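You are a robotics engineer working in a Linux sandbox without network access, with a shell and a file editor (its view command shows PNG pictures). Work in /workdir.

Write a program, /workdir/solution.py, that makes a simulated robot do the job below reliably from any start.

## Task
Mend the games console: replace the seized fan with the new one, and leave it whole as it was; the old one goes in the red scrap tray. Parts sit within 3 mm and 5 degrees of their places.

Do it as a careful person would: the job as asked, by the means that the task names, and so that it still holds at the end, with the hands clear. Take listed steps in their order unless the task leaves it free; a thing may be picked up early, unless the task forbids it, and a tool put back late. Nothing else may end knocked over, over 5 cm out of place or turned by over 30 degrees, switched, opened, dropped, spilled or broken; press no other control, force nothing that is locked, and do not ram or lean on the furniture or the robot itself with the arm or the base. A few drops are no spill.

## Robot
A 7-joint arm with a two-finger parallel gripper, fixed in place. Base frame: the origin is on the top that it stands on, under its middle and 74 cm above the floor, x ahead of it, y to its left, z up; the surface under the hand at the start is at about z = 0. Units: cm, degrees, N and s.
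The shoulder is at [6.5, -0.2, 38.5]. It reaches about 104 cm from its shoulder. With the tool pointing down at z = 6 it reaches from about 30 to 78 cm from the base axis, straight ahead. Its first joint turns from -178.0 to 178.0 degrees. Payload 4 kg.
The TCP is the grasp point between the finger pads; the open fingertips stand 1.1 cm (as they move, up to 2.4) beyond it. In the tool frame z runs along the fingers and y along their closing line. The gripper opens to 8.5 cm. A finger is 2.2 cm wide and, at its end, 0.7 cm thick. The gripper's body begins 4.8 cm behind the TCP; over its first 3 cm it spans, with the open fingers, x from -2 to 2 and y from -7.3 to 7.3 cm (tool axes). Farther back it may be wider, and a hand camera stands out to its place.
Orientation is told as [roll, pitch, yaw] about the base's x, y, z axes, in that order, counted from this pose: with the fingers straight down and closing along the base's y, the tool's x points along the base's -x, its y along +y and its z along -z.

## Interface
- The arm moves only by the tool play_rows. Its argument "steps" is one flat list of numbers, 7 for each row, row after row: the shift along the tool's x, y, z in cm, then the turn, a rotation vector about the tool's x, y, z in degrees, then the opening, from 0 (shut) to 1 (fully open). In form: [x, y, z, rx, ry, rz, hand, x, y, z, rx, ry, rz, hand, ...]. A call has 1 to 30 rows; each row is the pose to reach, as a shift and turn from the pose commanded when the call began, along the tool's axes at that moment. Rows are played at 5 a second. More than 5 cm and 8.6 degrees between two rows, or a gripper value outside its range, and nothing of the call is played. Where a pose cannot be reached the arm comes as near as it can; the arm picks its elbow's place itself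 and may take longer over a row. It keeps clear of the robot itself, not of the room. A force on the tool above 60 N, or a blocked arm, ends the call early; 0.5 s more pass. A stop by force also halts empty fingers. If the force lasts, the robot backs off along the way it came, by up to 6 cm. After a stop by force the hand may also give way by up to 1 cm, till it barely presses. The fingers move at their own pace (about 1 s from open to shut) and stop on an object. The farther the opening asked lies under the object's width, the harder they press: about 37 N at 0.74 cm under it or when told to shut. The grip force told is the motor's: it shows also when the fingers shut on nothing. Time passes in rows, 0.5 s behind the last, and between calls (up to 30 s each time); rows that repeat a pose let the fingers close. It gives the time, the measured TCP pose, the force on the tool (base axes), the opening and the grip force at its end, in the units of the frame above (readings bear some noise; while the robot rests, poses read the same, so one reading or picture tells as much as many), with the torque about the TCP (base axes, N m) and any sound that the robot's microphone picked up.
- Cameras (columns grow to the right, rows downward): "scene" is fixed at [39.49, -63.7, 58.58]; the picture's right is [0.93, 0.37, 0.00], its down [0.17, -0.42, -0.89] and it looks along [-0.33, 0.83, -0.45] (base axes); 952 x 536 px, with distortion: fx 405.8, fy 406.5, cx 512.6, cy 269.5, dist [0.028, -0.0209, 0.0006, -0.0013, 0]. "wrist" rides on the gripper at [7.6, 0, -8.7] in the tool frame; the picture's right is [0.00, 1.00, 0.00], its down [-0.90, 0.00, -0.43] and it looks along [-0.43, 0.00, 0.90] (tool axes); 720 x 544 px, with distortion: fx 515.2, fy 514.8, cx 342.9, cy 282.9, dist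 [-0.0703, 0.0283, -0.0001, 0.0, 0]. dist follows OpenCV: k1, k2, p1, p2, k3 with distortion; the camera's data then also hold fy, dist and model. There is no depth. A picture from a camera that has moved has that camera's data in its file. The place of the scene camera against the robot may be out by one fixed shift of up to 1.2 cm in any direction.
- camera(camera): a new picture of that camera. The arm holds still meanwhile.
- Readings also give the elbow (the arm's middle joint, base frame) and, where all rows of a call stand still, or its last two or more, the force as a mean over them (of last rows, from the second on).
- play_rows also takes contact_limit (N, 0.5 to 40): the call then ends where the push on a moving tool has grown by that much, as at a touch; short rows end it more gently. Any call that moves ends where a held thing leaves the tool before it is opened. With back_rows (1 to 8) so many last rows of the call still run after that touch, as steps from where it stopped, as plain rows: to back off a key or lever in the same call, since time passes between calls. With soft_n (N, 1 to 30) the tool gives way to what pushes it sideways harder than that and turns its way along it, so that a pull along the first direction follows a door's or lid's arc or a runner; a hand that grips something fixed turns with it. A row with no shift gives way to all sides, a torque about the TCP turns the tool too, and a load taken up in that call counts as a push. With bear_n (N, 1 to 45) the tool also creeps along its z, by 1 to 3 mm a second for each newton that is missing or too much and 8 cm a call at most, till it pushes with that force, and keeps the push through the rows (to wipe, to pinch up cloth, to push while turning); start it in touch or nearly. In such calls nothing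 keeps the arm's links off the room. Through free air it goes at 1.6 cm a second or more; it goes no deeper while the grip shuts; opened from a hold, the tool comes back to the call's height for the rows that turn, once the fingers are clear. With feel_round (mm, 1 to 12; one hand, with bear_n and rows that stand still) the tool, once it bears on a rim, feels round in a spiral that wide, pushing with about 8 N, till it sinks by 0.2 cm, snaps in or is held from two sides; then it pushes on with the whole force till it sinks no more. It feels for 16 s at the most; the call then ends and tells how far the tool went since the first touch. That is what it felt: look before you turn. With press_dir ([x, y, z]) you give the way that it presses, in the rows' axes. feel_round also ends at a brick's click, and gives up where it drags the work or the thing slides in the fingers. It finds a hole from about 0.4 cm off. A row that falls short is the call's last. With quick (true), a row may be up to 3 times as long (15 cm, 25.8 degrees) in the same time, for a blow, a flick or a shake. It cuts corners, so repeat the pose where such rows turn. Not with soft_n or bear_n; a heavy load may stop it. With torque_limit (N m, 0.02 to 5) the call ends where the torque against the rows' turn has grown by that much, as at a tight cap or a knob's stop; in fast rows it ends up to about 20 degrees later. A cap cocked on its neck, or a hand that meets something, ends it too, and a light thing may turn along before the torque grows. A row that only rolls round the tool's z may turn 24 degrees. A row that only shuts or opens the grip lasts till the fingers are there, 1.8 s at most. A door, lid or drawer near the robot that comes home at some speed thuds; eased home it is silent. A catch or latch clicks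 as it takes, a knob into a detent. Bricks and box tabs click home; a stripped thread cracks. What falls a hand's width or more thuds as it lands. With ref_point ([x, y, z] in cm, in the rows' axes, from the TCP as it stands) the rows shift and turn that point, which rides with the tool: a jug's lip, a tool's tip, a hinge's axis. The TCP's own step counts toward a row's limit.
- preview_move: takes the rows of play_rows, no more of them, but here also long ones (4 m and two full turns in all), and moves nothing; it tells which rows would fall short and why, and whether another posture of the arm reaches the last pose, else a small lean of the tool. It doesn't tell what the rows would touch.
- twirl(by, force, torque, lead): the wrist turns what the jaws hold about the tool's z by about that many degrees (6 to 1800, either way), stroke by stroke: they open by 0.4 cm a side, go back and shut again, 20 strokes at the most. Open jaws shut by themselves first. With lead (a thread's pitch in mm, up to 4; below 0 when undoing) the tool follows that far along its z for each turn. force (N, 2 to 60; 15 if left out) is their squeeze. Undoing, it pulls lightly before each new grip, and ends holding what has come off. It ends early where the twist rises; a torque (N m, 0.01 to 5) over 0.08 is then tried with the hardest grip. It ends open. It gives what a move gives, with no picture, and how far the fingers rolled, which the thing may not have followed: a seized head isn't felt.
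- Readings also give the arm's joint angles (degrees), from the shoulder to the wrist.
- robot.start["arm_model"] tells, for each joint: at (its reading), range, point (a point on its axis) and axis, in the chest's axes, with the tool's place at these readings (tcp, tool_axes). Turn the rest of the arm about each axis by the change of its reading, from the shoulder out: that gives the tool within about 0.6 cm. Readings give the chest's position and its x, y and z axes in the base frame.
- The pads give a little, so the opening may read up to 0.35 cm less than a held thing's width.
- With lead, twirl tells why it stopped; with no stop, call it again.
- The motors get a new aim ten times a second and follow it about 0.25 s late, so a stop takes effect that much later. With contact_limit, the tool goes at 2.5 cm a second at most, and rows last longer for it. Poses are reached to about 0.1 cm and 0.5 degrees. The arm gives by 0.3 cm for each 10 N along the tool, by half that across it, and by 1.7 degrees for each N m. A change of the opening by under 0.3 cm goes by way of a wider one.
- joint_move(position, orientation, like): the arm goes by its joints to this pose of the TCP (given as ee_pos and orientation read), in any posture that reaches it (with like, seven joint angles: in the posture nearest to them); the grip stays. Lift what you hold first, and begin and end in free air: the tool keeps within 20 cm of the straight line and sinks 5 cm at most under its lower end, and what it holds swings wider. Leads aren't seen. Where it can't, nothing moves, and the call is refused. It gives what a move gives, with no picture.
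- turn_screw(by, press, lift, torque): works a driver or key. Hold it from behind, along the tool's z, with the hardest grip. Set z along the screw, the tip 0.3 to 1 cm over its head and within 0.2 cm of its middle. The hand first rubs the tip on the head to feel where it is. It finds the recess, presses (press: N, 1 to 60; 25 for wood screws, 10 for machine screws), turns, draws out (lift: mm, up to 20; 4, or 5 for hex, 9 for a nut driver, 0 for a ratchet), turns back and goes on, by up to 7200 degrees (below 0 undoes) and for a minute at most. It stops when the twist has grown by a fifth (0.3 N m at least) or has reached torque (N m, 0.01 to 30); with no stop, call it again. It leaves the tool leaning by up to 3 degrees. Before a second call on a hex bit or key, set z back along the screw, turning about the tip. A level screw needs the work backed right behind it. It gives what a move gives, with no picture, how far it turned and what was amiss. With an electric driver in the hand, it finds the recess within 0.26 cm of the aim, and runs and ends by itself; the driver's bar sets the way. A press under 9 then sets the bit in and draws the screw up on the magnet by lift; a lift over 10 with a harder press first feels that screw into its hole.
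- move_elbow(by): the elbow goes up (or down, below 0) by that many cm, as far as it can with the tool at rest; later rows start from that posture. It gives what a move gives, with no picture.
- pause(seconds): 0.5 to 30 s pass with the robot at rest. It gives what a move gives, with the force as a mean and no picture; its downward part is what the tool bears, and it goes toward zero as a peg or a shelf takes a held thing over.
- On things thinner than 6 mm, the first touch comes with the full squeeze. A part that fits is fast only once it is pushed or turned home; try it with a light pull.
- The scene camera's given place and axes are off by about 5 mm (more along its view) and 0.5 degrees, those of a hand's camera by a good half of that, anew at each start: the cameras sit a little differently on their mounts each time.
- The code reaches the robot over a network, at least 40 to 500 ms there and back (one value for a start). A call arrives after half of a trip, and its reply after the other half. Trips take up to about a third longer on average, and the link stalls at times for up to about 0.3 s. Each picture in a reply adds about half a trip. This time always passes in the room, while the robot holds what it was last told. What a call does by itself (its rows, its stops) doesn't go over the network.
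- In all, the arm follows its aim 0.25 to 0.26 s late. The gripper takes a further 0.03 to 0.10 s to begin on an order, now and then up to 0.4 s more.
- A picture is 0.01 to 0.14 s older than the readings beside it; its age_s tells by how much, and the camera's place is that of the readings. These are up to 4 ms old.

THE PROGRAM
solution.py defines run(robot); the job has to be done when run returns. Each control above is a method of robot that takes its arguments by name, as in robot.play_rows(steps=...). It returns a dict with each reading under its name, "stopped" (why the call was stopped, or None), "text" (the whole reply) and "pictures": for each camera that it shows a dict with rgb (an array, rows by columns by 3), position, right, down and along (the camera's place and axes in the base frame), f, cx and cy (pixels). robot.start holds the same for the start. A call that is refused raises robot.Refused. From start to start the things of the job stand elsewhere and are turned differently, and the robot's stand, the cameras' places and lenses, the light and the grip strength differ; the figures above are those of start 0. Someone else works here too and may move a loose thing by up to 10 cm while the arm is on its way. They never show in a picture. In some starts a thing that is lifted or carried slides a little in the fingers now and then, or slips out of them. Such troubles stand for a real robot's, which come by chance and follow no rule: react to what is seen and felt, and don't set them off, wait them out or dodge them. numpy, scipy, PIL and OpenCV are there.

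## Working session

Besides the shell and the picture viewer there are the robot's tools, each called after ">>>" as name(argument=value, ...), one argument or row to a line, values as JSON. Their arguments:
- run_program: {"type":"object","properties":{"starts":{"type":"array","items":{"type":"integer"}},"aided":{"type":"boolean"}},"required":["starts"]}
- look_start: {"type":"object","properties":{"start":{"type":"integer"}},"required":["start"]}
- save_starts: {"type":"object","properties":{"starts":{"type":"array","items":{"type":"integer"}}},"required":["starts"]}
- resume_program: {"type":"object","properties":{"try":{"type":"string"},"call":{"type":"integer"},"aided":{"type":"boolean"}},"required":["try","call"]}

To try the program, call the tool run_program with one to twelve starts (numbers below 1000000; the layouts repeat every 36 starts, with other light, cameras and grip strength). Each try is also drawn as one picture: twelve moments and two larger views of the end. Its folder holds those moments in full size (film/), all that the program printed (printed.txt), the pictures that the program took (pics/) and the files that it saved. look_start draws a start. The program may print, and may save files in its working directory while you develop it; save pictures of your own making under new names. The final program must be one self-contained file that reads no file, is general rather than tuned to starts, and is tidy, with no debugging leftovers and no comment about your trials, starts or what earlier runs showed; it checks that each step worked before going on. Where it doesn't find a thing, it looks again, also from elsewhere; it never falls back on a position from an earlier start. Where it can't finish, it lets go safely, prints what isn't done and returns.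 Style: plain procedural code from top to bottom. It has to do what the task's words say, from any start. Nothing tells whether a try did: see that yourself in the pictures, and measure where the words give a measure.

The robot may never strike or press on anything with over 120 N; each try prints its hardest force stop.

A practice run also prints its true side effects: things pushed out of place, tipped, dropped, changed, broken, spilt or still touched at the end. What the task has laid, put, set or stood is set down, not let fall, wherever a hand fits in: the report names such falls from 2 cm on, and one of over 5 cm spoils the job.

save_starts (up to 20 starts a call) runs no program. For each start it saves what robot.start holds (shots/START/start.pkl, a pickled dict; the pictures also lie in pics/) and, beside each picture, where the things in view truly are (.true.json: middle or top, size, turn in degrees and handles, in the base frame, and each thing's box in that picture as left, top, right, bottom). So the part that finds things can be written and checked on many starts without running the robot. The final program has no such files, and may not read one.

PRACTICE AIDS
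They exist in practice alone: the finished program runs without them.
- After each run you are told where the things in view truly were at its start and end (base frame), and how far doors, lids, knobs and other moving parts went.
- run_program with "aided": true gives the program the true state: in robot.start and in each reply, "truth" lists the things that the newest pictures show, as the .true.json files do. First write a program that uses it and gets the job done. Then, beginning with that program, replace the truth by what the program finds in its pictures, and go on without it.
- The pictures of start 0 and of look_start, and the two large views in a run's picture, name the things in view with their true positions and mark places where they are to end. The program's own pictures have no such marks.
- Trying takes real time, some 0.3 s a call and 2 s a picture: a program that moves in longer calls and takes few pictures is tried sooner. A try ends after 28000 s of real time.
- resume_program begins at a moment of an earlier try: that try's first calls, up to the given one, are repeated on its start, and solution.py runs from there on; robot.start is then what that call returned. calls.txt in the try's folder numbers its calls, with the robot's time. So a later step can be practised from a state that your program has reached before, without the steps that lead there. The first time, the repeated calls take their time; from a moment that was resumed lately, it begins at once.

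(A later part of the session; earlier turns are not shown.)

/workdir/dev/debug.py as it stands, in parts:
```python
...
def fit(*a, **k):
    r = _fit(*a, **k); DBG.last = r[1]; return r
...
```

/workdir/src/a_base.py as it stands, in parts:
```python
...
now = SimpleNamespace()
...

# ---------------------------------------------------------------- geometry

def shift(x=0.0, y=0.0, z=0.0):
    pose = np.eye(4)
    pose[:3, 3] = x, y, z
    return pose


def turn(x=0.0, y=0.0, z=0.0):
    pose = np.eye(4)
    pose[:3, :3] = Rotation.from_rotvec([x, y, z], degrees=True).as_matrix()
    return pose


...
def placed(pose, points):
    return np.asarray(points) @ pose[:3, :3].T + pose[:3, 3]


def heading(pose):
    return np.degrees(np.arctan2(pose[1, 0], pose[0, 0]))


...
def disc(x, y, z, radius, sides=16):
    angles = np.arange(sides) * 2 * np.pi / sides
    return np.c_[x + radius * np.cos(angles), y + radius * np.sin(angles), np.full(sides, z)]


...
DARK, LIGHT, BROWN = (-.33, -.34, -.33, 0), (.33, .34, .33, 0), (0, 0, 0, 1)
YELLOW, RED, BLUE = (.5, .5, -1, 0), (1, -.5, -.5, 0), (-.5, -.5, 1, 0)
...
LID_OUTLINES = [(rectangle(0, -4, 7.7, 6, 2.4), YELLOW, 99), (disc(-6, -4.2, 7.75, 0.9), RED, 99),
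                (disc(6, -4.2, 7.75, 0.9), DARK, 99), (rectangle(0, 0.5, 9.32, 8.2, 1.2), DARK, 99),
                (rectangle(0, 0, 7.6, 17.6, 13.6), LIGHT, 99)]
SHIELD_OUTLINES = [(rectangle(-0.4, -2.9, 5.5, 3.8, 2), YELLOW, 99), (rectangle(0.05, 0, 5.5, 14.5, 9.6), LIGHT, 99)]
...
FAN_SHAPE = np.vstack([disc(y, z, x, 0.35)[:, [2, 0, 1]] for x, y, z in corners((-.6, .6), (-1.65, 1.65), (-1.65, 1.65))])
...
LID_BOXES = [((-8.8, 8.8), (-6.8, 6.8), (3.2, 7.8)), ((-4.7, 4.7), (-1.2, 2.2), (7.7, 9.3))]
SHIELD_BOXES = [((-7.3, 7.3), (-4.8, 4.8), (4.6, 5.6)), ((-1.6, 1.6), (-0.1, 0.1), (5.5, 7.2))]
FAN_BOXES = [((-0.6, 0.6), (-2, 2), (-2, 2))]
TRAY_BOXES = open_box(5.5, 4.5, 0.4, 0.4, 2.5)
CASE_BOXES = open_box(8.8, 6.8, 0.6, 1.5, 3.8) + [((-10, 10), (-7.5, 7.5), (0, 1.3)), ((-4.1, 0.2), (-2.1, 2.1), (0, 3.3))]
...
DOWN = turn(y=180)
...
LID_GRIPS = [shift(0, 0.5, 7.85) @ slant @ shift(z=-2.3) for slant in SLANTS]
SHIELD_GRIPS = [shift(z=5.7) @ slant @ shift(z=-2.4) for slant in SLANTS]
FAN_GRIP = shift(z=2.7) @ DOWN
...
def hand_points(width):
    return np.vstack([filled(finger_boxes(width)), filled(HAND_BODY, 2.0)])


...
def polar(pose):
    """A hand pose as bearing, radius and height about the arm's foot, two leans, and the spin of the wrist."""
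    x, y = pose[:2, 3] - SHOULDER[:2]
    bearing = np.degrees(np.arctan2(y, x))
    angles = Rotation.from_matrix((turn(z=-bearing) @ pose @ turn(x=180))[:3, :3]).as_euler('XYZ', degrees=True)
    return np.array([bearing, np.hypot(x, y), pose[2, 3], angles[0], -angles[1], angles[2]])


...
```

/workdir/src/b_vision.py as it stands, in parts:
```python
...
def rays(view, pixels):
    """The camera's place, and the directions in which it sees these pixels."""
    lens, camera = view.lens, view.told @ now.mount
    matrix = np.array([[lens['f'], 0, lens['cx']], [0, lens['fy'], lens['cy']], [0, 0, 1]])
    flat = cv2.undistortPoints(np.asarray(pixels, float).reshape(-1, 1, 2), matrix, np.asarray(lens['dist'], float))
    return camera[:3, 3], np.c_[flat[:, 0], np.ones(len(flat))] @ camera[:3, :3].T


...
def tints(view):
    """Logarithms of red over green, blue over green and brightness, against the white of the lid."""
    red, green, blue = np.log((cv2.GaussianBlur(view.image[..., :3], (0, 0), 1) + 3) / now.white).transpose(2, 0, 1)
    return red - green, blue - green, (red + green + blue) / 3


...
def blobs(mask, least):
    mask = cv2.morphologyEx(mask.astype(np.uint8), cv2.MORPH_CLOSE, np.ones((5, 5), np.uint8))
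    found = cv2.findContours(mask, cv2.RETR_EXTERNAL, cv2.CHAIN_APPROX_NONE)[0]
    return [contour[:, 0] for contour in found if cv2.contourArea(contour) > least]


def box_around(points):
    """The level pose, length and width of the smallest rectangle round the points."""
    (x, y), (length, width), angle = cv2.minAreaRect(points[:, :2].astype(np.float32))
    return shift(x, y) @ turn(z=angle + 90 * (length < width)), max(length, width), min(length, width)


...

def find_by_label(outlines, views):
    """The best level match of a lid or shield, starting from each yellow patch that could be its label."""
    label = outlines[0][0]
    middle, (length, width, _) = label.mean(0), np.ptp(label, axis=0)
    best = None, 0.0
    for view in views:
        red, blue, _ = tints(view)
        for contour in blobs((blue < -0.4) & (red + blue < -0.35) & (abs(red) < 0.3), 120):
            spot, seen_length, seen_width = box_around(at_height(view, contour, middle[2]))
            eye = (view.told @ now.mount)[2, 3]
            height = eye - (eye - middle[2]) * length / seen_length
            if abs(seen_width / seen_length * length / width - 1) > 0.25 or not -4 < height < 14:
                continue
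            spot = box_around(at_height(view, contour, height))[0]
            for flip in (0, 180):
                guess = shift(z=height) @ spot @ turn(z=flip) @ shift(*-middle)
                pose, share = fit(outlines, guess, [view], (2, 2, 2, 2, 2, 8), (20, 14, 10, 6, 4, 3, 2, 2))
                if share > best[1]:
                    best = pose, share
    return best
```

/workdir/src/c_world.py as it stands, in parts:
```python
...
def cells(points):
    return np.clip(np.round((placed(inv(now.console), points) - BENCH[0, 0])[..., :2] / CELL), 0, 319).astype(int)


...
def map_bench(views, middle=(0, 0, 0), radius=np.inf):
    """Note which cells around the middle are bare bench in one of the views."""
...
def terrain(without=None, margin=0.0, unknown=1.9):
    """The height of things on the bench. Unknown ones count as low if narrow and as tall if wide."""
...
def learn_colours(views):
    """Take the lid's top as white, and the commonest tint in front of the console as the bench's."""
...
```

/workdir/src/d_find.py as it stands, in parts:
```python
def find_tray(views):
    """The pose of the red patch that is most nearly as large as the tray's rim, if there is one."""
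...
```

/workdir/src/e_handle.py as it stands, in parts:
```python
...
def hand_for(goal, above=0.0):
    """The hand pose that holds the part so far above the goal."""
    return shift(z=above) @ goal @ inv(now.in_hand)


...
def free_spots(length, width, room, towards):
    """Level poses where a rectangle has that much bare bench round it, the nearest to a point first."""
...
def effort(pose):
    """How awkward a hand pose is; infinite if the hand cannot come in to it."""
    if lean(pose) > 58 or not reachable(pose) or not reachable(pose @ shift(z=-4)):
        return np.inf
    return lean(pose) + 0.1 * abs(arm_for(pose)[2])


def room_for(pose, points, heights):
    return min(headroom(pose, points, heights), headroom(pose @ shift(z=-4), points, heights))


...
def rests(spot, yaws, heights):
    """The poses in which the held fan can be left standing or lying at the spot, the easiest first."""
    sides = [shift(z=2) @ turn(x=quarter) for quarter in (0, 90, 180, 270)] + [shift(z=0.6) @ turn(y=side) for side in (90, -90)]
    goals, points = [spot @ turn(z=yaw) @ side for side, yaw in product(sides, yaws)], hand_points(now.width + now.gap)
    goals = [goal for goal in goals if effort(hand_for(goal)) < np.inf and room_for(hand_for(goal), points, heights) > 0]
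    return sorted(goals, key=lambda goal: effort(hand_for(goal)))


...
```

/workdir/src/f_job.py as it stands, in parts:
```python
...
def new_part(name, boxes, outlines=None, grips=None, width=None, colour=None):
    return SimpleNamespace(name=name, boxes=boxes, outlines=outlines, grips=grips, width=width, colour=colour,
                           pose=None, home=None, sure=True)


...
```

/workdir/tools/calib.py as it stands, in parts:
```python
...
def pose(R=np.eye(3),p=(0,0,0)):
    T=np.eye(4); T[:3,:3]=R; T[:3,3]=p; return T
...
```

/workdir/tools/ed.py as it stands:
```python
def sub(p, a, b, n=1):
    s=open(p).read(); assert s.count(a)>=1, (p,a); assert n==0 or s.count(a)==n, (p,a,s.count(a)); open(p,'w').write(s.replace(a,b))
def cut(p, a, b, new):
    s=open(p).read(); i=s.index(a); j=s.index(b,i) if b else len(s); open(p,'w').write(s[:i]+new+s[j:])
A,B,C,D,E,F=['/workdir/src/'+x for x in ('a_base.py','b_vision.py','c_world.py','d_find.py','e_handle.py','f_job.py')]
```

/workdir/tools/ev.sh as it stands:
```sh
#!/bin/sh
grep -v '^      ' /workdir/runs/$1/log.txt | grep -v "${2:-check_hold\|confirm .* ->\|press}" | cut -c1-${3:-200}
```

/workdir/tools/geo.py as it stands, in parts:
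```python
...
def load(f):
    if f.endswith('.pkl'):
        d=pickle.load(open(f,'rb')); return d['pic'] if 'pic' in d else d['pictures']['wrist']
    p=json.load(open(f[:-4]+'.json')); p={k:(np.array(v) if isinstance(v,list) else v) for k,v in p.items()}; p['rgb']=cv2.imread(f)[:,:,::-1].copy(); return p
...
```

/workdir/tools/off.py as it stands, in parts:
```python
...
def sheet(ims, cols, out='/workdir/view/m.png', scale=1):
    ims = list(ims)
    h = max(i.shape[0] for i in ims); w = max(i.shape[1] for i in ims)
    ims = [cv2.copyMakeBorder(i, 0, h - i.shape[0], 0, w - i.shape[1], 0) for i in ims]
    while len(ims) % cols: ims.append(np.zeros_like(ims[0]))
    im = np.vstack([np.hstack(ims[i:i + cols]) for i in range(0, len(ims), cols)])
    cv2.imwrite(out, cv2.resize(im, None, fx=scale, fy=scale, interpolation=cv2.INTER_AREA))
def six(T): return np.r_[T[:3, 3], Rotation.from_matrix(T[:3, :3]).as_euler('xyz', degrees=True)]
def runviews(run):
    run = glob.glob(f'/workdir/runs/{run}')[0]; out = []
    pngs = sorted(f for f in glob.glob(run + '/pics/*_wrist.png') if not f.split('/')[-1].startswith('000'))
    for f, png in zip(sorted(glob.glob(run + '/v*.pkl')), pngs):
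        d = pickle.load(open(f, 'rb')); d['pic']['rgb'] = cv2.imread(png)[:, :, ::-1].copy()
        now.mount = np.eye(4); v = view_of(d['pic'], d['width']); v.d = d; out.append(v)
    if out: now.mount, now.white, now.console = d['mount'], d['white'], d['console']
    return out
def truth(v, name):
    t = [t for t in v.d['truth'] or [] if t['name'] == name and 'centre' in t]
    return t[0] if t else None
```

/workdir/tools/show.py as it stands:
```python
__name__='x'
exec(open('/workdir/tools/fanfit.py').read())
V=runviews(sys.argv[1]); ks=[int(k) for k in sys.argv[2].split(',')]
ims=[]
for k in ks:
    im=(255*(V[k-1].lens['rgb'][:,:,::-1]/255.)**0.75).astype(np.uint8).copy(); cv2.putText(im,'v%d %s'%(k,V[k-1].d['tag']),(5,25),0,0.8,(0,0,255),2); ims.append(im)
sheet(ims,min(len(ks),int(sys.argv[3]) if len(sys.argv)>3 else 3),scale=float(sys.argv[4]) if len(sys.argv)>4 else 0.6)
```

```bash
cd /workdir; for s in 8 10 14; do echo == $s; tools/ev.sh "025_start$s" 'check_hold\|confirm .* ->\|press\|best_grip\|locate_tray\|set_down' 170 | head -60; done
```

```text
== 8
[ 35.7] calibrate -> (array([ 27.28,  67.97,   0.  ,   0.  ,   0.  , -90.07]), array([-0.18, -0.25,  0.34, -0.05, -0.15,  0.2 ]), 0.97)
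[ 47.8] examine_fan new fan -> (np.True_, '[  28.29    3.65    1.97 -179.67    0.3  -119.43] share 0.97 v12', ([30.9, 39.7, 2.0], 151.0, 0))
[ 58.8] take lid -> ('grip', array([  0.32,   0.5 ,  10.27, 180.  ,  -8.  , 180.  ]), array([-0.04,  0.04,  0.03, -0.34,  0.09,  0.26]), 3.43)
Injected lid row 1 hand [ 0.  -1.7 15.5]
Trying again: the lid slipped out of the fingers
[ 75.8] search lid -> ('[ 0.03  0.02  0.07  0.04 -0.1   0.12] share 0.97 v19', ([27.3, 68.0, 6.4], -90.0, 0))
[ 83.2] take lid -> ('grip', array([  0.32,   0.5 ,  10.27, 180.  ,  -8.  , 180.  ]), array([ 0.06, -0.02, -0.17, -0.01,  0.15, -0.  ]), 3.39)
[101.0] take shield -> ('grip', array([  0.33,   0.  ,   8.22, 180.  ,  -8.  , 180.  ]), array([-0.06, -0.02, -0.04, -0.27,  0.14, -0.06]), 0.18)
Injected shield row 5 hand [ 9.8 -8.4 11.2]
Trying again: the shield slipped out of the fingers
[133.8] search shield -> ('[ 4.15 -4.82 -1.3  32.16 -0.15 -3.79] share 0.76 v33', ([19.4, 64.0, 3.7], -94.0, 32))
[143.0] take shield -> ('grip', array([  0.33,   0.  ,   8.22, 180.  ,  -8.  , 180.  ]), array([ 0.07,  0.03, -0.04, -0.09, -0.28,  0.32]), 0.22)
[159.7] take seized fan -> ('grip', array([  0. ,   0. ,   2.7, 180. ,   0. , 180. ]), array([ 0.05,  0.07, -0.03,  0.1 ,  0.1 ,  0.43]), 3.99)
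Injected seized fan row 5 hand [13.   4.9 15.3]
Trying again: the seized fan slipped out of the fingers
[180.2] examine_fan seized fan -> (np.True_, '[  12.38   -1.73    0.6  -177.18  -90.      0.  ] share 0.73 v41', ([25.6, 55.6, 0.6], -175.0, 90))
[180.2] search seized fan -> ('[  12.38   -1.73    0.6  -177.18  -90.      0.  ] share 0.73 v41', ([25.6, 55.6, 0.6], -175.0, 90))
[195.3] take seized fan -> ('grip', array([  1.95,   0.  ,   0.  ,   0.  , -90.  ,   0.  ]), array([-0.08,  0.07, -0.02,  0.49,  0.1 , -0.1 ]), 4.01)
[219.1] take new fan -> ('grip', array([  0. ,   0. ,   2.7, 180. ,   0. , 180. ]), array([-0.05,  0.13, -0.03,  0.33,  0.08,  0.07]), 4.01)
Injected new fan row 12 hand [14.1  2.4  8.6]
[223.7] !! insert the new fan slipped out of the fingers share 0.90 v47
Trying again: the new fan slipped out of the fingers
[241.9] examine_fan new fan -> (np.True_, '[  15.25    0.63    1.13 -106.15  -75.07   82.67] share 0.90 v52', ([27.9, 52.8, 1.2], 0.0, 95))
[241.9] search new fan -> ('[  15.25    0.63    1.13 -106.15  -75.07   82.67] share 0.90 v52', ([27.9, 52.8, 1.2], 0.0, 95))
[256.7] take new fan -> ('grip', array([  2.09,   0.  ,   1.46, 180.  , -55.  , 180.  ]), array([ 0.05,  0.1 , -0.03,  0.48,  0.05,  0.26]), 4.02)
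Trying again: something is in the way of the new fan
Trying again: the hand did not get to its place
Trying again: the hand did not get to its place
Trying again: the hand did not get to its place
Trying again: the hand did not get to its place
Trying again: the hand did not get to its place
Stopped: the hand did not get to its place. Not done: seat the new fan; put the shield back; put the lid back
== 10
[ 47.7] calibrate -> (array([ 22.2 ,  62.91,   0.  ,   0.  ,   0.  , -89.66]), array([ 0.01, -0.01, -0.63,  0.38,  0.05, -0.09]), 0.96)
[ 60.4] examine_fan new fan -> (np.True_, '[   3.48  -11.67    2.03   90.06    0.5  -115.27] share 0.81 v13', ([10.6, 59.5, 2.0], 155.0, 0))
[ 74.3] take lid -> ('grip', array([  0.32,   0.5 ,  10.27, 180.  ,  -8.  , 180.  ]), array([-0.  ,  0.01, -0.09, -0.2 ,  0.33, -0.05]), 3.4)
Injected lid row 4 hand [-4.3 -5.7 15.6]
Trying again: the lid slipped out of the fingers
[114.5] !! search the lid was not found share 0.13 v27
Trying again: the lid was not found
[155.4] search lid -> ('[-0.68 -2.7   0.87 23.24 -6.4   4.63] share 0.89 v39', ([17.0, 64.1, 6.5], -85.0, 24))
[164.4] take lid -> ('grip', array([  0.32,   0.5 ,  10.27, 180.  ,  -8.  , 180.  ]), array([-0.01, -0.04, -0.13,  0.29,  0.  ,  0.32]), 3.39)
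[182.0] take shield -> ('grip', array([  0.33,   0.  ,   8.22, 180.  ,  -8.  , 180.  ]), array([ 0.08,  0.03, -0.03, -0.25, -0.08, -0.19]), 0.18)
Injected shield row 2 hand [ 4.3 -5.3 11.3]
Trying again: the shield slipped out of the fingers
[199.9] search shield -> ('[-0.07 -0.34  0.44 -2.51  2.7   2.37] share 0.97 v49', ([22.2, 62.7, 6.1], -88.0, 3))
[207.5] take shield -> ('grip', array([  0.33,   0.  ,   8.22, 180.  ,  -8.  , 180.  ]), array([-0.05,  0.05, -0.09,  0.33, -0.04,  0.08]), 0.23)
[224.6] take seized fan -> ('grip', array([  0. ,   0. ,   2.7, 180. ,   0. , 180. ]), array([ 0.05,  0.05, -0.12,  0.  , -0.1 ,  0.24]), 4.0)
Injected seized fan row 17 hand [19.3  8.6 11.9]
Trying again: the seized fan slipped out of the fingers
[250.0] examine_fan seized fan -> (np.True_, '[  20.72   10.12    1.09 -147.71   84.78  -79.57] share 0.54 v58', ([32.5, 42.3, 1.0], 128.0, 90))
[250.0] search seized fan -> ('[  20.72   10.12    1.09 -147.71   84.78  -79.57] share 0.54 v58', ([32.5, 42.3, 1.0], 128.0, 90))
[261.8] !! confirm the new fan is not where it was share 0.63 v60
[261.8] !! take the new fan is not where it was share 0.63 v60
Trying again: the new fan is not where it was
[282.0] examine_fan new fan -> (np.True_, '[   3.59  -12.42    2.02  -90.25   -0.31 -108.57] share 0.77 v65', ([9.8, 59.3, 2.0], 161.0, 0))
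[282.0] search new fan -> ('[   3.59  -12.42    2.02  -90.25   -0.31 -108.57] share 0.77 v65', ([9.8, 59.3, 2.0], 161.0, 0))
[289.8] take new fan -> ('grip', array([  0. ,   0. ,   2.7, 180. ,   0. , 180. ]), array([ 0.01,  0.01, -0.1 ,  0.45, -0.22,  0.06]), 3.99)
Injected new fan row 8 hand [ 4.5 -6.4 10. ]
[293.6] !! insert the new fan slipped out of the fingers share 0.91 v66
Trying again: the new fan slipped out of the fingers
[311.4] examine_fan new fan -> (np.True_, '[  6.82 -12.21   0.6  -30.36  90.     0.  ] share 0.61 v71', ([10.1, 56.1, 0.6], 128.0, 90))
[311.4] search new fan -> ('[  6.82 -12.21   0.6  -30.36  90.     0.  ] share 0.61 v71', ([10.1, 56.1, 0.6], 128.0, 90))
[327.6] take new fan -> ('grip', array([ -2.09,   0.  ,   1.46, 180.  , -55.  ,  -0.  ]), array([ 0.09,  0.02, -0.09, -0.24,  0.05, -0.04]), 4.0)
[354.0] examine_fan new fan -> (np.True_, '[  5.94 -13.21   2.02  88.75   0.43  89.65] share 0.82 v76', ([9.1, 57.0, 2.0], 0.0, 90))
[363.1] take new fan -> ('grip', array([  0. ,   0. ,   2.7, 180. ,   0. , 180. ]), array([-0.16, -0.06, -0.14, -0.15, -0.07,  0.24]), 4.02)
[375.3] insert -> [ 0.1   0.1  -0.19  0.21  0.02  0.22]
[378.2] check_home new fan -> [ 6.2  0.   3.4  0.   0.  -0. ] share 0.83 v81
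[386.0] take shield -> ('grip', array([  0.33,   0.  ,   8.22, 180.  ,  -8.  , 180.  ]), array([-0.07,  0.13, -0.04,  0.26,  0.12, -0.11]), 0.2)
Injected shield row 10 hand [ 2.8 -3.3 11.8]
[390.4] !! insert the shield slipped out of the fingers share 0.95 v83
Trying again: the shield slipped out of the fingers
[428.7] search shield -> ('[ 5.82 -4.43 -1.16 32.11  0.13  5.44] share 0.74 v95', ([14.8, 56.8, 3.7], -85.0, 32))
[437.7] take shield -> ('grip', array([  0.33,   0.  ,   8.22, 180.  ,  -8.  , 180.  ]), array([ 0.17,  0.01, -0.01,  0.08, -0.08,  0.17]), 0.19)
[448.6] check_home new fan -> [ 6.2  0.   3.4  0.   0.  -0. ] share 0.84 v99
[455.9] take shield -> ('grip', array([  0.33,   0.  ,   8.22, 180.  ,  -8.  , 180.  ]), array([-0.09, -0.09, -0.01,  0.13, -0.29, -0.01]), 0.22)
[465.0] insert -> [ 0.   -0.02 -0.01 -0.15  0.04 -0.02]
[467.1] check_home shield -> [-0.06  0.09  0.04  0.02  0.18 -0.13] share 0.95 v105
[475.3] take lid -> ('grip', array([  0.32,   0.5 ,  10.27, 180.  ,  -8.  , 180.  ]), array([ 0.14, -0.12, -0.04, -0.17,  0.37, -0.3 ]), 3.41)
Injected lid row 10 hand [-3.2 -4.  16. ]
[479.5] !! insert the lid slipped out of the fingers share 0.93 v107
Trying again: the lid slipped out of the fingers
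[493.7] search lid -> ('[ -4.54  -7.04  -0.01  24.63   0.1  -14.55] share 0.96 v112', ([12.7, 68.1, 5.6], -105.0, 25))
[502.6] take lid -> ('grip', array([  0.32,   0.5 ,  10.27, 180.  ,  -8.  , 180.  ]), array([ 0.08, -0.01, -0.04, -0.09, -0.01,  0.21]), 3.4)
[513.4] check_home shield -> [-0.06  0.09  0.04  0.02  0.18 -0.13] share 0.95 v116
[520.9] take lid -> ('grip', array([  0.32,   0.5 ,  10.27, 180.  ,  -8.  , 180.  ]), array([ 0.1 , -0.39, -0.07,  0.32,  0.43,  0.32]), 3.4)
[530.5] insert -> [ 0.06 -0.    0.12 -0.13 -0.03 -0.02]
[535.6] check_home lid -> [ 0.01  0.04  0.02 -0.11 -0.03  0.03] share 0.94 v122
The console is mended and closed; the seized fan is in the tray.
== 14
[ 40.1] calibrate -> (array([ 27.28,  62.93,   0.  ,   0.  ,   0.  , -90.12]), array([-0.06,  0.  ,  0.24,  0.01, -0.17, -0.09]), 0.97)
[ 52.6] examine_fan new fan -> (np.True_, '[  3.51 -14.39   2.     0.17  -0.05  63.3 ] share 0.87 v12', ([12.9, 59.5, 2.0], -27.0, 0))
[ 67.6] take lid -> ('grip', array([  0.32,   0.5 ,  10.27, 180.  ,  -8.  , 180.  ]), array([ 0.04, -0.  , -0.12,  0.07,  0.02, -0.06]), 3.39)
Injected lid row 7 hand [ 11.4 -10.4  14.5]
Trying again: the lid slipped out of the fingers
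[114.5] search lid -> ('[ 5.26 -6.36 -0.02 24.73  0.03 18.81] share 0.96 v26', ([18.4, 56.9, 5.6], -71.0, 25))
[126.0] take lid -> ('grip', array([  0.32,   0.5 ,  10.27, 180.  ,  -8.  , 180.  ]), array([-0.08, -0.08, -0.08,  0.19, -0.21,  0.3 ]), 3.39)
[146.3] take shield -> ('grip', array([  0.33,   0.  ,   8.22, 180.  ,  -8.  , 180.  ]), array([-0.11,  0.03, -0.13, -0.08,  0.29,  0.14]), 0.23)
Injected shield row 4 hand [-6.1 -7.7 11.1]
Trying again: the shield slipped out of the fingers
[166.7] search shield -> ('[ -2.89  -3.51   0.34 -13.67   3.41  -2.81] share 0.97 v36', ([25.1, 65.5, 5.9], -93.0, 14))
[176.7] take shield -> ('grip', array([  0.33,   0.  ,   8.22, 180.  ,  -8.  , 180.  ]), array([ 0.04, -0.03, -0.03,  0.09, -0.07, -0.15]), 0.19)
[196.8] take seized fan -> ('grip', array([  0. ,   0. ,   2.7, 180. ,   0. , 180. ]), array([ 0.06,  0.03, -0.05,  0.1 , -0.  , -0.02]), 4.0)
Injected seized fan row 5 hand [12.9  4.7 15.4]
Trying again: the seized fan slipped out of the fingers
[220.3] examine_fan seized fan -> (np.True_, '[ 12.97  -5.6    2.01  -2.36   1.2  -17.31] share 0.60 v44', ([21.7, 50.0, 2.0], -107.0, 90))
[220.3] search seized fan -> ('[ 12.97  -5.6    2.01  -2.36   1.2  -17.31] share 0.60 v44', ([21.7, 50.0, 2.0], -107.0, 90))
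[238.1] take seized fan -> ('grip', array([  0. ,   0. ,   2.7, 180. ,   0. ,  90. ]), array([-0.  , -0.08,  0.01, -0.  ,  0.16, -0.05]), 1.17)
[260.0] !! confirm the new fan is not where it was share 0.00 v50
[260.0] !! take the new fan is not where it was share 0.00 v50
Trying again: the new fan is not where it was
[280.3] examine_fan new fan -> (np.True_, '[  3.16 -18.27   0.6  -76.64 -90.     0.  ] share 0.68 v55', ([9.0, 59.9, 0.6], -167.0, 90))
[280.3] search new fan -> ('[  3.16 -18.27   0.6  -76.64 -90.     0.  ] share 0.68 v55', ([9.0, 59.9, 0.6], -167.0, 90))
[294.9] take new fan -> ('grip', array([  2.09,   0.  ,   1.46, 180.  , -55.  , 180.  ]), array([-0.13, -0.06,  0.06,  0.07, -0.16, -0.04]), 4.01)
Injected new fan row 15 hand [  2.  -19.    5.9]
Trying again: the new fan slipped out of the fingers
[324.1] examine_fan new fan -> (np.True_, '[  2.78 -17.45   2.02 -90.01   0.46 -99.84] share 0.84 v61', ([9.8, 60.3, 2.0], 170.0, 180))
[324.1] search new fan -> ('[  2.78 -17.45   2.02 -90.01   0.46 -99.84] share 0.84 v61', ([9.8, 60.3, 2.0], 170.0, 180))
[334.1] take new fan -> ('grip', array([  0. ,   0. ,   2.7, 180. ,   0. , 180. ]), array([ 0.04, -0.  , -0.03, -0.11,  0.2 ,  0.02]), 4.02)
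[348.1] insert -> [ 0.03  0.02 -0.08 -0.24  0.17  0.11]
[351.0] check_home new fan -> [ 6.2  0.   3.4  0.   0.  -0. ] share 0.84 v66
[362.4] take shield -> ('grip', array([  0.33,   0.  ,   8.22, 180.  ,  -8.  , 180.  ]), array([-0.05,  0.05, -0.02, -0.1 ,  0.02,  0.13]), 0.19)
Injected shield row 11 hand [ 0.3 -0.1 10.5]
[367.2] !! insert the shield slipped out of the fingers share 0.95 v68
Trying again: the shield slipped out of the fingers
[400.0] !! search the shield was not found share 0.49 v77
Trying again: the shield was not found
[434.7] search shield -> ('[-1.73 -4.61 -0.85 35.44  0.01 -1.89] share 0.74 v86', ([19.3, 64.8, 3.9], -92.0, 35))
[445.8] take shield -> ('grip', array([  0.33,   0.  ,   8.22, 180.  ,  -8.  , 180.  ]), array([-0.  ,  0.  , -0.07, -0.12,  0.09,  0.16]), 0.21)
[458.4] check_home new fan -> [ 6.2  0.   3.4  0.   0.  -0. ] share 0.83 v90
[468.0] take shield -> ('grip', array([  0.33,   0.  ,   8.22, 180.  ,  -8.  , 180.  ]), array([ 0.08,  0.  , -0.02, -0.29, -0.31, -0.14]), 0.2)
[478.9] insert -> [-0.07 -0.01  0.07 -0.03  0.05 -0.06]
[481.8] check_home shield -> [-0.01  0.03  0.06  0.14  0.1  -0.05] share 0.96 v96
[492.0] take lid -> ('grip', array([  0.32,   0.5 ,  10.27, 180.  ,  -8.  , 180.  ]), array([-0.04, -0.06,  0.01, -0.13, -0.22, -0.21]), 3.41)
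Injected lid row 9 hand [ 6.  -5.7 16. ]
[496.4] !! insert the lid slipped out of the fingers share 0.93 v98
Trying again: the lid slipped out of the fingers
[530.4] !! search the lid was not found share 0.40 v107
Trying again: the lid was not found
[563.2] !! search the lid was not found share 0.39 v116
Trying again: the lid was not found
[595.7] !! search the lid was not found share 0.39 v125
Trying again: the lid was not found
[628.4] !! search the lid was not found share 0.40 v134
Trying again: the lid was not found
[660.8] !! search the lid was not found share 0.39 v143
Trying again: the lid was not found
[696.0] !! search the lid was not found share 0.40 v152
Trying again: the lid was not found
[728.3] !! search the lid was not found share 0.39 v161
```

```bash
cd /workdir; cat > /tmp/e1.py <<'EOF'
exec(open('/workdir/tools/ed.py').read())
cut(B, 'def find_by_label', '\n\n# ------', '''def find_by_label(outlines, views):
    """The best match of a lid or shield, level or leaning, starting from each yellow patch that could be its label."""
    label = outlines[0][0]
    middle, (length, width, _) = label.mean(0), np.ptp(label, axis=0)
    tilts = [np.eye(4)] + [turn(*axis) for angle in (15, 28, 40) for axis in disc(0, 0, 0, angle, 12)]
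    best = None, 0.0
    for view in views:
        red, blue, _ = tints(view)
        for contour in blobs((blue < -0.4) & (red + blue < -0.35) & (abs(red) < 0.3), 120):
            eye, directions = rays(view, contour)
            guesses = []
            for tilt in tilts:
                flat = directions @ tilt[:3, :3]
                flat /= np.maximum(-flat[:, 2:], 0.05)
                spot, seen_length, seen_width = box_around(flat)
                distance = length / seen_length
                spot = shift(*eye) @ tilt @ shift(*spot[:2, 3] * distance, -distance) @ turn(z=heading(spot))
                area = cv2.contourArea(cv2.convexHull(np.float32(flat[:, :2] * distance)))
                misfit = abs(seen_width * distance / width - 1) + 1 - area / (length * seen_width * distance)
                if misfit < 0.35 and -4 < spot[2, 3] < 14:
                    guesses.append((misfit * (tilt is not tilts[0]), spot))
            for (_, spot), flip in product(sorted(guesses, key=lambda guess: guess[0])[:6], (0, 180)):
                guess = spot @ turn(z=flip) @ shift(*-middle)
                found = fit(outlines, guess, [view], (2, 2, 2, 6, 6, 8), (20, 14, 10, 6, 4, 3, 2, 2), spot)
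                best = max(best, found, key=lambda result: result[1])
                if best[1] > 0.85:
                    return best
    return best
''')
EOF
python /tmp/e1.py
cat > tools/labeltest.py <<'EOF'
exec(open('/workdir/tools/off.py').read())
for pat in sys.argv[1:]:
  for r in sorted(glob.glob('/workdir/runs/'+pat)):
    r=r.split('/')[-1]; V=runviews(r); k=0; seen=set()
    while k<len(V):
        tag=V[k].d['tag']; j=k
        while j<len(V) and V[j].d['tag']==tag and j-k<(2 if tag=='look_at<search' else 4): j+=1
        if tag in('look_at<search','survey<search'):
            for nm,O,c in (('console lid',LID_OUTLINES,6.35),('steel shield',SHIELD_OUTLINES,5.85)):
                t=[truth(v,nm) for v in V[k:j] if truth(v,nm)]
                if not t: continue
                t=t[0]; key=(tag,nm,tuple(t['centre']))
                if key in seen or t['tilt']<5: continue
                seen.add(key)
                t0=time.time(); p,s=find_by_label(O,V[k:j])
                print(r,k+1,tag,nm,'tilt',t['tilt'],'share %.2f'%s, None if p is None else (placed(p,(0,0,c))-t['centre'], round(np.degrees(np.arccos(p[2,2]))), round(heading(p)-t['yaw'])),'%.1fs'%(time.time()-t0))
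        k=j
EOF
python tools/labeltest.py '025*' '024*' '022*'
```

```text
025_start10 16 look_at<search console lid tilt 24 share 0.45 (array([-0.42, -0.05, -1.56]), 4, 1) 0.1s
025_start10 21 survey<search console lid tilt 24 share 0.53 (array([-2.41,  2.18, -6.08]), 9, -1) 0.2s
025_start10 84 look_at<search steel shield tilt 32 share 0.46 (array([24.17,  5.39,  0.03]), 10, -6) 0.4s
025_start10 89 survey<search steel shield tilt 32 share 0.48 (array([ 0.05,  0.09, -0.49]), 4, -1) 0.5s
025_start10 108 look_at<search console lid tilt 25 share 0.47 (array([-0.02, -0.07, -0.84]), 11, 1) 0.1s
025_start14 15 look_at<search console lid tilt 25 share 0.55 (array([-0.2 , -0.06, -1.91]), 2, 0) 0.1s
025_start14 20 survey<search console lid tilt 25 share 0.56 (array([-0.07, -0.01, -0.72]), 9, 0) 0.2s
025_start14 32 look_at<search steel shield tilt 14 share 0.96 (array([-0.02, -0.06,  0.06]), 12, 0) 0.4s
025_start14 69 look_at<search steel shield tilt 35 share 0.25 (array([ 0.59,  0.07, -1.63]), 3, 3) 0.2s
025_start14 71 survey<search steel shield tilt 35 share 0.48 (array([ 0.28, -0.03, -0.21]), 2, 0) 0.2s
025_start4 25 look_at<search steel shield tilt 8 share 0.96 (array([ 0.11,  0.03, -0.  ]), 7, 0) 0.6s
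025_start6 15 look_at<search console lid tilt 17 share 0.93 (array([-0.03,  0.2 ,  0.04]), 16, 0) 0.2s
025_start6 25 look_at<search steel shield tilt 23 share 0.78 (array([-0.03,  0.2 ,  0.08]), 15, 0) 0.6s
025_start6 82 look_at<search steel shield tilt 15 share 0.54 (array([0.01, 0.01, 0.13]), 7, -1) 0.5s
025_start6 96 look_at<search console lid tilt 24 share 0.47 (array([-0.05, -0.02, -0.99]), 11, 0) 0.1s
025_start8 25 look_at<search steel shield tilt 32 share 0.42 (array([20.43,  0.28, -1.66]), 2, 185) 0.4s
025_start8 27 survey<search steel shield tilt 32 share 0.48 (array([ 0.24,  0.03, -0.24]), 4, 0) 0.6s
025_start9 15 look_at<search console lid tilt 25 share 0.50 (array([ 0.14, -0.53, -2.62]), 7, -1) 0.1s
025_start9 20 survey<search console lid tilt 25 share 0.60 (array([-2.68,  2.42, -6.53]), 13, 0) 0.2sTraceback (most recent call last):
  File "/tmp/e1.py", line 2, in <module>
    cut(B, 'def find_by_label', '\n\n# ------', '''def find_by_label(outlines, views):
    ~~~^^^^^^^^^^^^^^^^^^^^^^^^^^^^^^^^^^^^^^^^^^^^^^^^^^^^^^^^^^^^^^^^^^^^^^^^^^^^^^^
        """The best match of a lid or shield, level or leaning, starting from each yellow patch that could be its label."""
        ^^^^^^^^^^^^^^^^^^^^^^^^^^^^^^^^^^^^^^^^^^^^^^^^^^^^^^^^^^^^^^^^^^^^^^^^^^^^^^^^^^^^^^^^^^^^^^^^^^^^^^^^^^^^^^^^^^^
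    ...<25 lines>...
        return best
        ^^^^^^^^^^^
    ''')
    ^^^^
  File "<string>", line 4, in cut
ValueError: substring not found
```

```bash
cd /workdir; sed -i "s/'def find_by_label', '\\\\n\\\\n# ------',/'def find_by_label', None,/" /tmp/e1.py; python /tmp/e1.py; head -3 src/c_world.py; python tools/labeltest.py '025*' '024*' '022*'
```

```text
# ---------------------------------------------------------------- the map of the bench

025_start10 16 look_at<search console lid tilt 24 share 0.93 (array([-0.1 , -0.09,  0.  ]), 24, 0) 0.2s
025_start10 21 survey<search console lid tilt 24 share 0.88 (array([-0.12, -0.19, -0.04]), 24, 0) 0.1s
025_start10 84 look_at<search steel shield tilt 32 share 0.83 (array([-0.01,  0.03,  0.14]), 32, 1) 2.4s
025_start10 89 survey<search steel shield tilt 32 share 0.90 (array([-0.34, -0.01,  0.06]), 32, 1) 2.2s
025_start10 108 look_at<search console lid tilt 25 share 0.91 (array([-0.1 , -0.04,  0.07]), 25, 1) 0.3s
025_start14 15 look_at<search console lid tilt 25 share 0.92 (array([-0.  , -0.08,  0.08]), 25, 0) 0.1s
025_start14 20 survey<search console lid tilt 25 share 0.93 (array([-0.11,  0.05, -0.21]), 24, 0) 0.2s
025_start14 32 look_at<search steel shield tilt 14 share 0.95 (array([-0.01, -0.1 ,  0.1 ]), 14, 0) 1.0s
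025_start14 69 look_at<search steel shield tilt 35 share 0.78 (array([-0.05,  0.  , -0.02]), 35, 0) 1.9s
025_start14 71 survey<search steel shield tilt 35 share 0.93 (array([-0.03, -0.01, -0.01]), 35, 0) 3.1s
025_start4 25 look_at<search steel shield tilt 8 share 0.95 (array([0.08, 0.04, 0.01]), 8, 0) 0.3s
025_start6 15 look_at<search console lid tilt 17 share 0.93 (array([-0.03,  0.2 ,  0.04]), 16, 0) 0.5s
025_start6 25 look_at<search steel shield tilt 23 share 0.95 (array([-0.03,  0.18, -0.02]), 22, 0) 0.2s
025_start6 82 look_at<search steel shield tilt 15 share 0.84 (array([0.02, 0.2 , 0.01]), 16, 0) 2.8s
025_start6 96 look_at<search console lid tilt 24 share 0.92 (array([-0.05,  0.08,  0.05]), 24, 0) 0.1s
025_start8 25 look_at<search steel shield tilt 32 share 0.85 (array([-0.07,  0.07,  0.08]), 32, 0) 2.0s
025_start8 27 survey<search steel shield tilt 32 share 0.85 (array([-0.05,  0.01,  0.09]), 32, 0) 2.7s
025_start9 15 look_at<search console lid tilt 25 share 0.92 (array([-0.05, -0.06,  0.05]), 25, 0) 0.1s
025_start9 20 survey<search console lid tilt 25 share 0.91 (array([-0.2 ,  0.04, -0.22]), 24, 0) 0.1s
```

```bash
cd /workdir; python tools/show.py 025_start14 98,99,100,101,102,103,104,105,106 3 0.55; python - <<'EOF'
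exec(open('/workdir/tools/off.py').read())
V=runviews('025_start14')
for k in range(97,108): print(k+1, V[k].d['tag'], truth(V[k],'console lid'))
for a,b in ((98,100),(100,104)):
    p,s=find_by_label(LID_OUTLINES,V[a:b]); print(s, p is not None and six(inv(now.console)@p))
EOF
```

```text
98 confirm<g {'name': 'console lid', 'centre': [10.3, 43.1, 3.1], 'size': [17.6, 13.6, 6.1], 'yaw': -90.0, 'tilt': 0, 'foot_top_z': [0.0, 6.1]}
99 look_at<search None
100 look_at<search None
101 survey<search None
102 survey<search None
103 survey<search None
104 survey<search None
105 look_at<examine None
106 look_at<examine None
107 look_at<examine None
108 look_at<search None
0.9215299502538591 [ 8.37 -7.85 -0.01 24.97  0.02  8.63]
0.9333298776695003 [ 8.24 -8.   -0.35 24.56  0.29  8.54]
```

View /workdir/view/m.png

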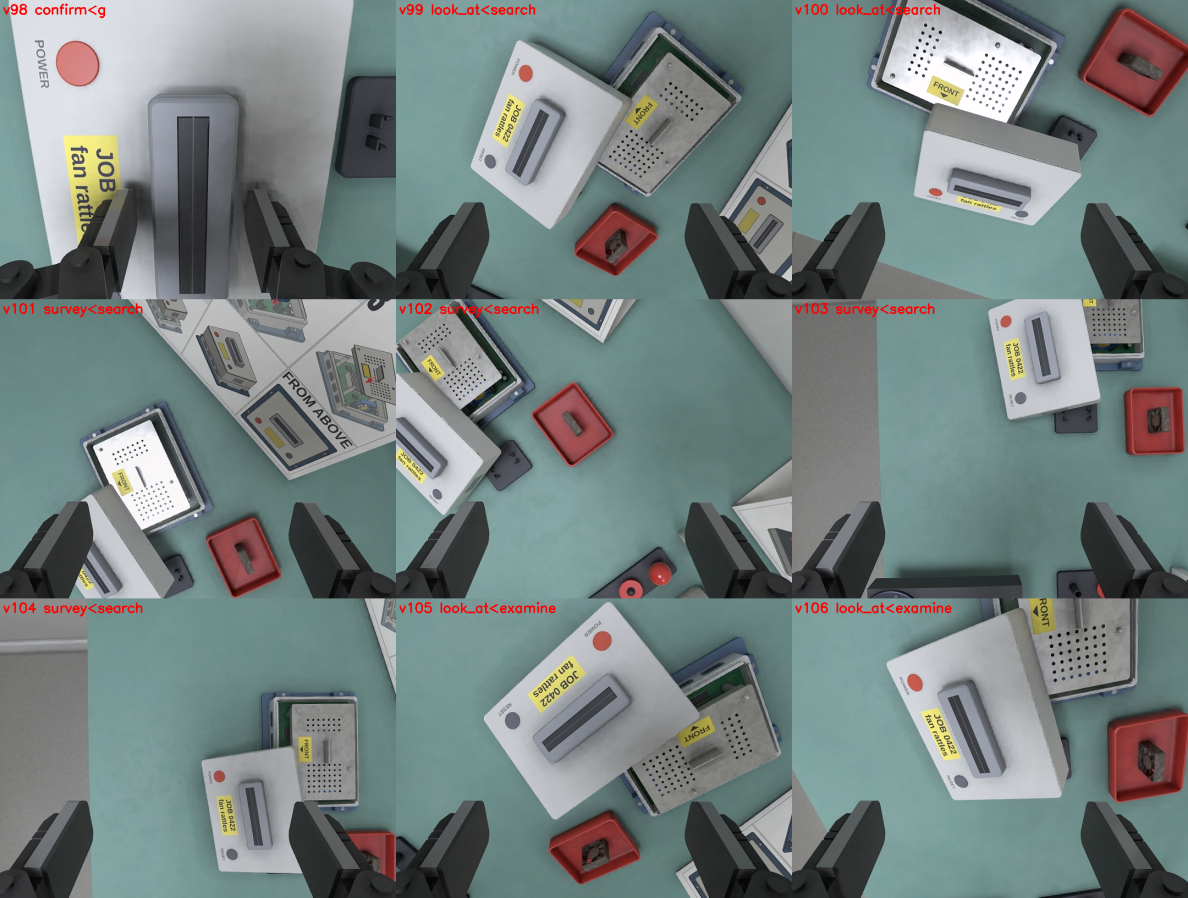

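```bash
cd /workdir; cat > tools/scene.py <<'EOF'
exec(open('/workdir/tools/off.py').read())
def scene(run):
    global case, tray, lid, shield, old_fan, new_fan
    V=runviews(run)
    case, tray = new_part('case', CASE_BOXES), new_part('tray', TRAY_BOXES)
    lid = new_part('lid', LID_BOXES, LID_OUTLINES, LID_GRIPS, 3.4)
    shield = new_part('shield', SHIELD_BOXES, SHIELD_OUTLINES, SHIELD_GRIPS, 0.2)
    old_fan = new_part('seized fan', FAN_BOXES, [(FAN_SHAPE, BROWN, 99)], [FAN_GRIP], 4.0, BROWN)
    new_fan = new_part('new fan', FAN_BOXES, [(FAN_SHAPE, BLUE, 99)], [FAN_GRIP], 4.0, BLUE)
    vars(now).update(opening=8.5, held=None, failed_grips=[], taken=np.ones((320, 320), np.uint8), parts=[case, lid, shield, old_fan, new_fan, tray])
    S=[v for v in V if v.d['tag'].startswith('survey')][:4]
    learn_colours(S); map_bench(S); case.pose=now.console; tray.pose=find_tray(S)
    return V
def mapimg(h):
    im=cv2.applyColorMap(np.uint8(np.clip(np.sqrt(h/27),0,1)*255),cv2.COLORMAP_JET); return im
def mark(im,pt,c=(255,255,255),r=1):
    i,j=cells(np.asarray(pt)); cv2.circle(im,(int(j),int(i)),r,c,-1)
def upright(im): return np.ascontiguousarray(im.transpose(1,0,2)[::-1])
EOF
cat > /tmp/t.py <<'EOF'
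exec(open('/workdir/tools/scene.py').read())
V=scene('025_start9')
lid.pose=now.console@shift(4,-17,-3.2); shield.pose=now.console@shift(22,-19,-4.6)
ims=[]
for flip,sl in ((180,55),(0,55),(0,40),(180,40)):
    grip=turn(z=flip)@turn(y=sl)@shift(z=2.55)@DOWN
    now.held,now.in_hand,now.width,now.gap=new_fan,inv(grip),4.0,1.6
    new_fan.pose=now.console@shift(13,-3,1)
    heights,points=terrain(margin=0.75),hand_points(5.6); im=mapimg(terrain())
    t0=time.time(); n=0
    for spot in free_spots(1,1,2.5,new_fan.pose[:3,3]):
        best=np.inf
        for goal in rests(spot,range(0,360,30),heights):
            regrip = shift(*goal[:3, 3]) @ turn(z=heading(goal)) @ FAN_GRIP
            if goal[2,3]>1 and room_for(regrip, points, heights) > 0.1: best=min(best,effort(regrip))
        mark(im,spot[:3,3],(0,255,0) if best<11 else (0,255,255) if best<14 else (0,0,0),2); n+=1
    print(n,time.time()-t0); ims.append(upright(im))
sheet(ims,4,scale=1)
EOF
python /tmp/t.py
```

```text
485 7.062564849853516
485 6.769569158554077
485 7.1530022621154785
485 7.521869659423828
```

View /workdir/view/m.png

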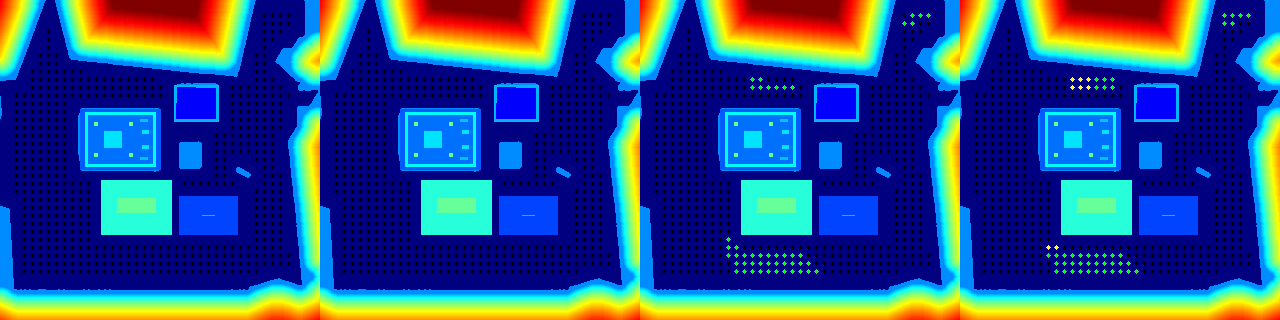

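```bash
cd /workdir; cat > /tmp/t.py <<'EOF'
exec(open('/workdir/tools/scene.py').read())
import re
from multiprocessing import Pool
def one(r):
    V=scene(r); L=open('/workdir/runs/'+r+'/log.txt').read()
    P=[[float(x) for x in m.split()] for m in re.findall(r'set_down -> \[(.*?)\]',L)]
    lid.pose=now.console@shift(*[p for p in P if abs(p[2]+3.2)<.01][0][:3]); shield.pose=now.console@shift(*[p for p in P if abs(p[2]+4.6)<.01][0][:3])
    out=[]
    for sl,tilt in ((55,0),(55,10),(47,0),(47,10),(40,0)):
      c=[]
      for flip in (0,180):
        grip=turn(z=flip)@turn(y=sl)@shift(z=2.55)@DOWN
        now.held,now.in_hand,now.width,now.gap=new_fan,inv(grip),4.0,1.6
        new_fan.pose=now.console@shift(13,-3,1)
        heights,points=terrain(margin=0.75),hand_points(5.6); n=0
        for spot in free_spots(1,1,2.5,new_fan.pose[:3,3]):
            if not 36<polar(spot@DOWN)[1]<72: continue
            for yaw in range(0,360,20):
                g=spot@turn(z=yaw)@shift(z=2); goal=g@turn(y=-tilt if flip==0 else tilt)
                h=hand_for(goal); regrip=g@FAN_GRIP
                if effort(h)<np.inf and effort(regrip)<13.5 and room_for(h,points,heights)>0 and room_for(regrip,points,heights)>0.1: n+=1; break
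        c.append(n)
      out.append(c)
    return r,np.round(now.console[:2,3]),round(heading(now.console)),out
with Pool(8) as p:
    for x in p.map(one,[r.split('/')[-1] for r in sorted(glob.glob('/workdir/runs/02[245]*'))]): print(*x)
EOF
nproc; time python /tmp/t.py
```

```text
Shell command timed out.
Tool interaction exceeded 880.0 seconds.
```

```bash

```

```text
(no output)
```

```bash
cd /workdir; pkill -f /tmp/t.py; nproc; python - <<'EOF'
s=open('/tmp/t.py').read()
s=s[:s.index('with Pool')].replace('from multiprocessing import Pool\n','')+"print(*one(sys.argv[1]))\n"
open('/tmp/t.py','w').write(s)
EOF
time (ls runs | grep '^02[24]' | OMP_NUM_THREADS=1 OPENBLAS_NUM_THREADS=1 timeout 400 xargs -P 3 -n 1 python /tmp/t.py)
```

```text
2
022_start13 [ 73. -27.] 180 [[86, 89], [89, 93], [88, 89], [126, 125], [114, 114]]
022_start0 [22. 58.] -90 [[57, 57], [61, 61], [58, 58], [107, 105], [93, 93]]
022_start11 [22. 68.] -90 [[9, 9], [26, 29], [23, 23], [79, 74], [56, 59]]
022_start2 [ 68. -22.] -180 [[132, 142], [153, 157], [148, 154], [183, 185], [168, 171]]
022_start3 [22. 58.] -90 [[30, 30], [34, 39], [33, 34], [95, 92], [73, 74]]
022_start5 [22. 63.] -90 [[74, 75], [80, 81], [76, 76], [114, 114], [102, 102]]
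024_start11 [22. 68.] -90 [[19, 21], [30, 35], [29, 31], [65, 64], [54, 56]]
024_start15 [27. 63.] -90 [[80, 83], [110, 116], [102, 108], [150, 148], [135, 135]]
024_start16 [27. 63.] -90 [[73, 75], [86, 87], [81, 83], [128, 126], [114, 112]]
024_start17 [71. 32.] -135 [[99, 99], [111, 111], [107, 105], [151, 145], [143, 138]]
024_start21 [71. 32.] -135 [[63, 63], [81, 85], [78, 80], [114, 114], [103, 104]]
024_start32 [22. 68.] -90 [[84, 86], [101, 105], [97, 99], [139, 139], [126, 128]]
real	3m36.125s
user	6m20.910s
sys	0m25.992s
```

```bash
cd /workdir; time (ls runs | grep '^025' | OMP_NUM_THREADS=1 OPENBLAS_NUM_THREADS=1 timeout 400 xargs -P 2 -n 1 python /tmp/t.py); python - <<'EOF'
import json,glob,numpy as np
R=[]
for f in sorted(glob.glob('/workdir/shots/*/pics/*scene*.true.json')+glob.glob('/workdir/shots/*/*scene*.true.json')):
    d=json.load(open(f)); d=d if isinstance(d,list) else d.get('things',d)
    try: T={t['name']:t for t in d if 'centre' in t}
    except Exception as e: print(f,type(d)); break
    if 'console lid' in T and 'new fan' in T:
        l,n=T['console lid'],T['new fan']; a=np.radians(l['yaw']); dd=np.array(n['centre'])-l['centre']
        R.append((round(dd[0]*np.cos(a)+dd[1]*np.sin(a)),round(-dd[0]*np.sin(a)+dd[1]*np.cos(a)),n['centre'][2]))
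print(len(R),sorted(set(R)))
EOF
```

```text
025_start10 [22. 63.] -90 [[100, 103], [123, 121], [117, 117], [148, 146], [138, 138]]
025_start14 [27. 63.] -90 [[127, 134], [157, 160], [149, 154], [186, 184], [177, 177]]
025_start4 [22. 58.] -90 [[7, 7], [14, 20], [10, 12], [55, 59], [41, 48]]
025_start6 [27. 63.] -90 [[20, 21], [38, 39], [29, 33], [66, 71], [58, 63]]
025_start8 [27. 68.] -90 [[90, 90], [103, 106], [100, 100], [133, 131], [122, 122]]
025_start9 [22. 63.] -90 [[2, 2], [18, 22], [12, 16], [54, 58], [45, 49]]
36 [(-7, 10, 2.0), (-1, -13, 2.0), (3, -14, 2.0), (3, -12, 2.0), (9, -13, 2.0), (10, -13, 2.0), (10, -12, 2.0), (12, -13, 2.0), (13, -10, 2.0), (14, -7, 2.4), (14, -6, 2.4), (14, -3, 2.4), (15, -12, 2.0), (16, -13, 2.0), (21, -12, 2.4), (21, -9, 2.0), (21, -9, 2.4), (21, -8, 2.4), (22, -14, 2.0), (22, -10, 0.6), (22, 1, 0.6), (23, 0, 1.0), (24, -8, 2.0), (24, -6, 2.0), (25, -9, 0.6), (25, -1, 2.0), (26, -1, 2.0), (27, -1, 2.0), (27, 9, 2.0), (28, -5, 2.0), (28, -1, 2.0), (28, 4, 2.0), (29, -6, 2.0), (29, -3, 2.0), (31, -8, 2.0), (31, 1, 2.0)]
real	2m11.044s
user	3m15.018s
sys	0m31.151s
```

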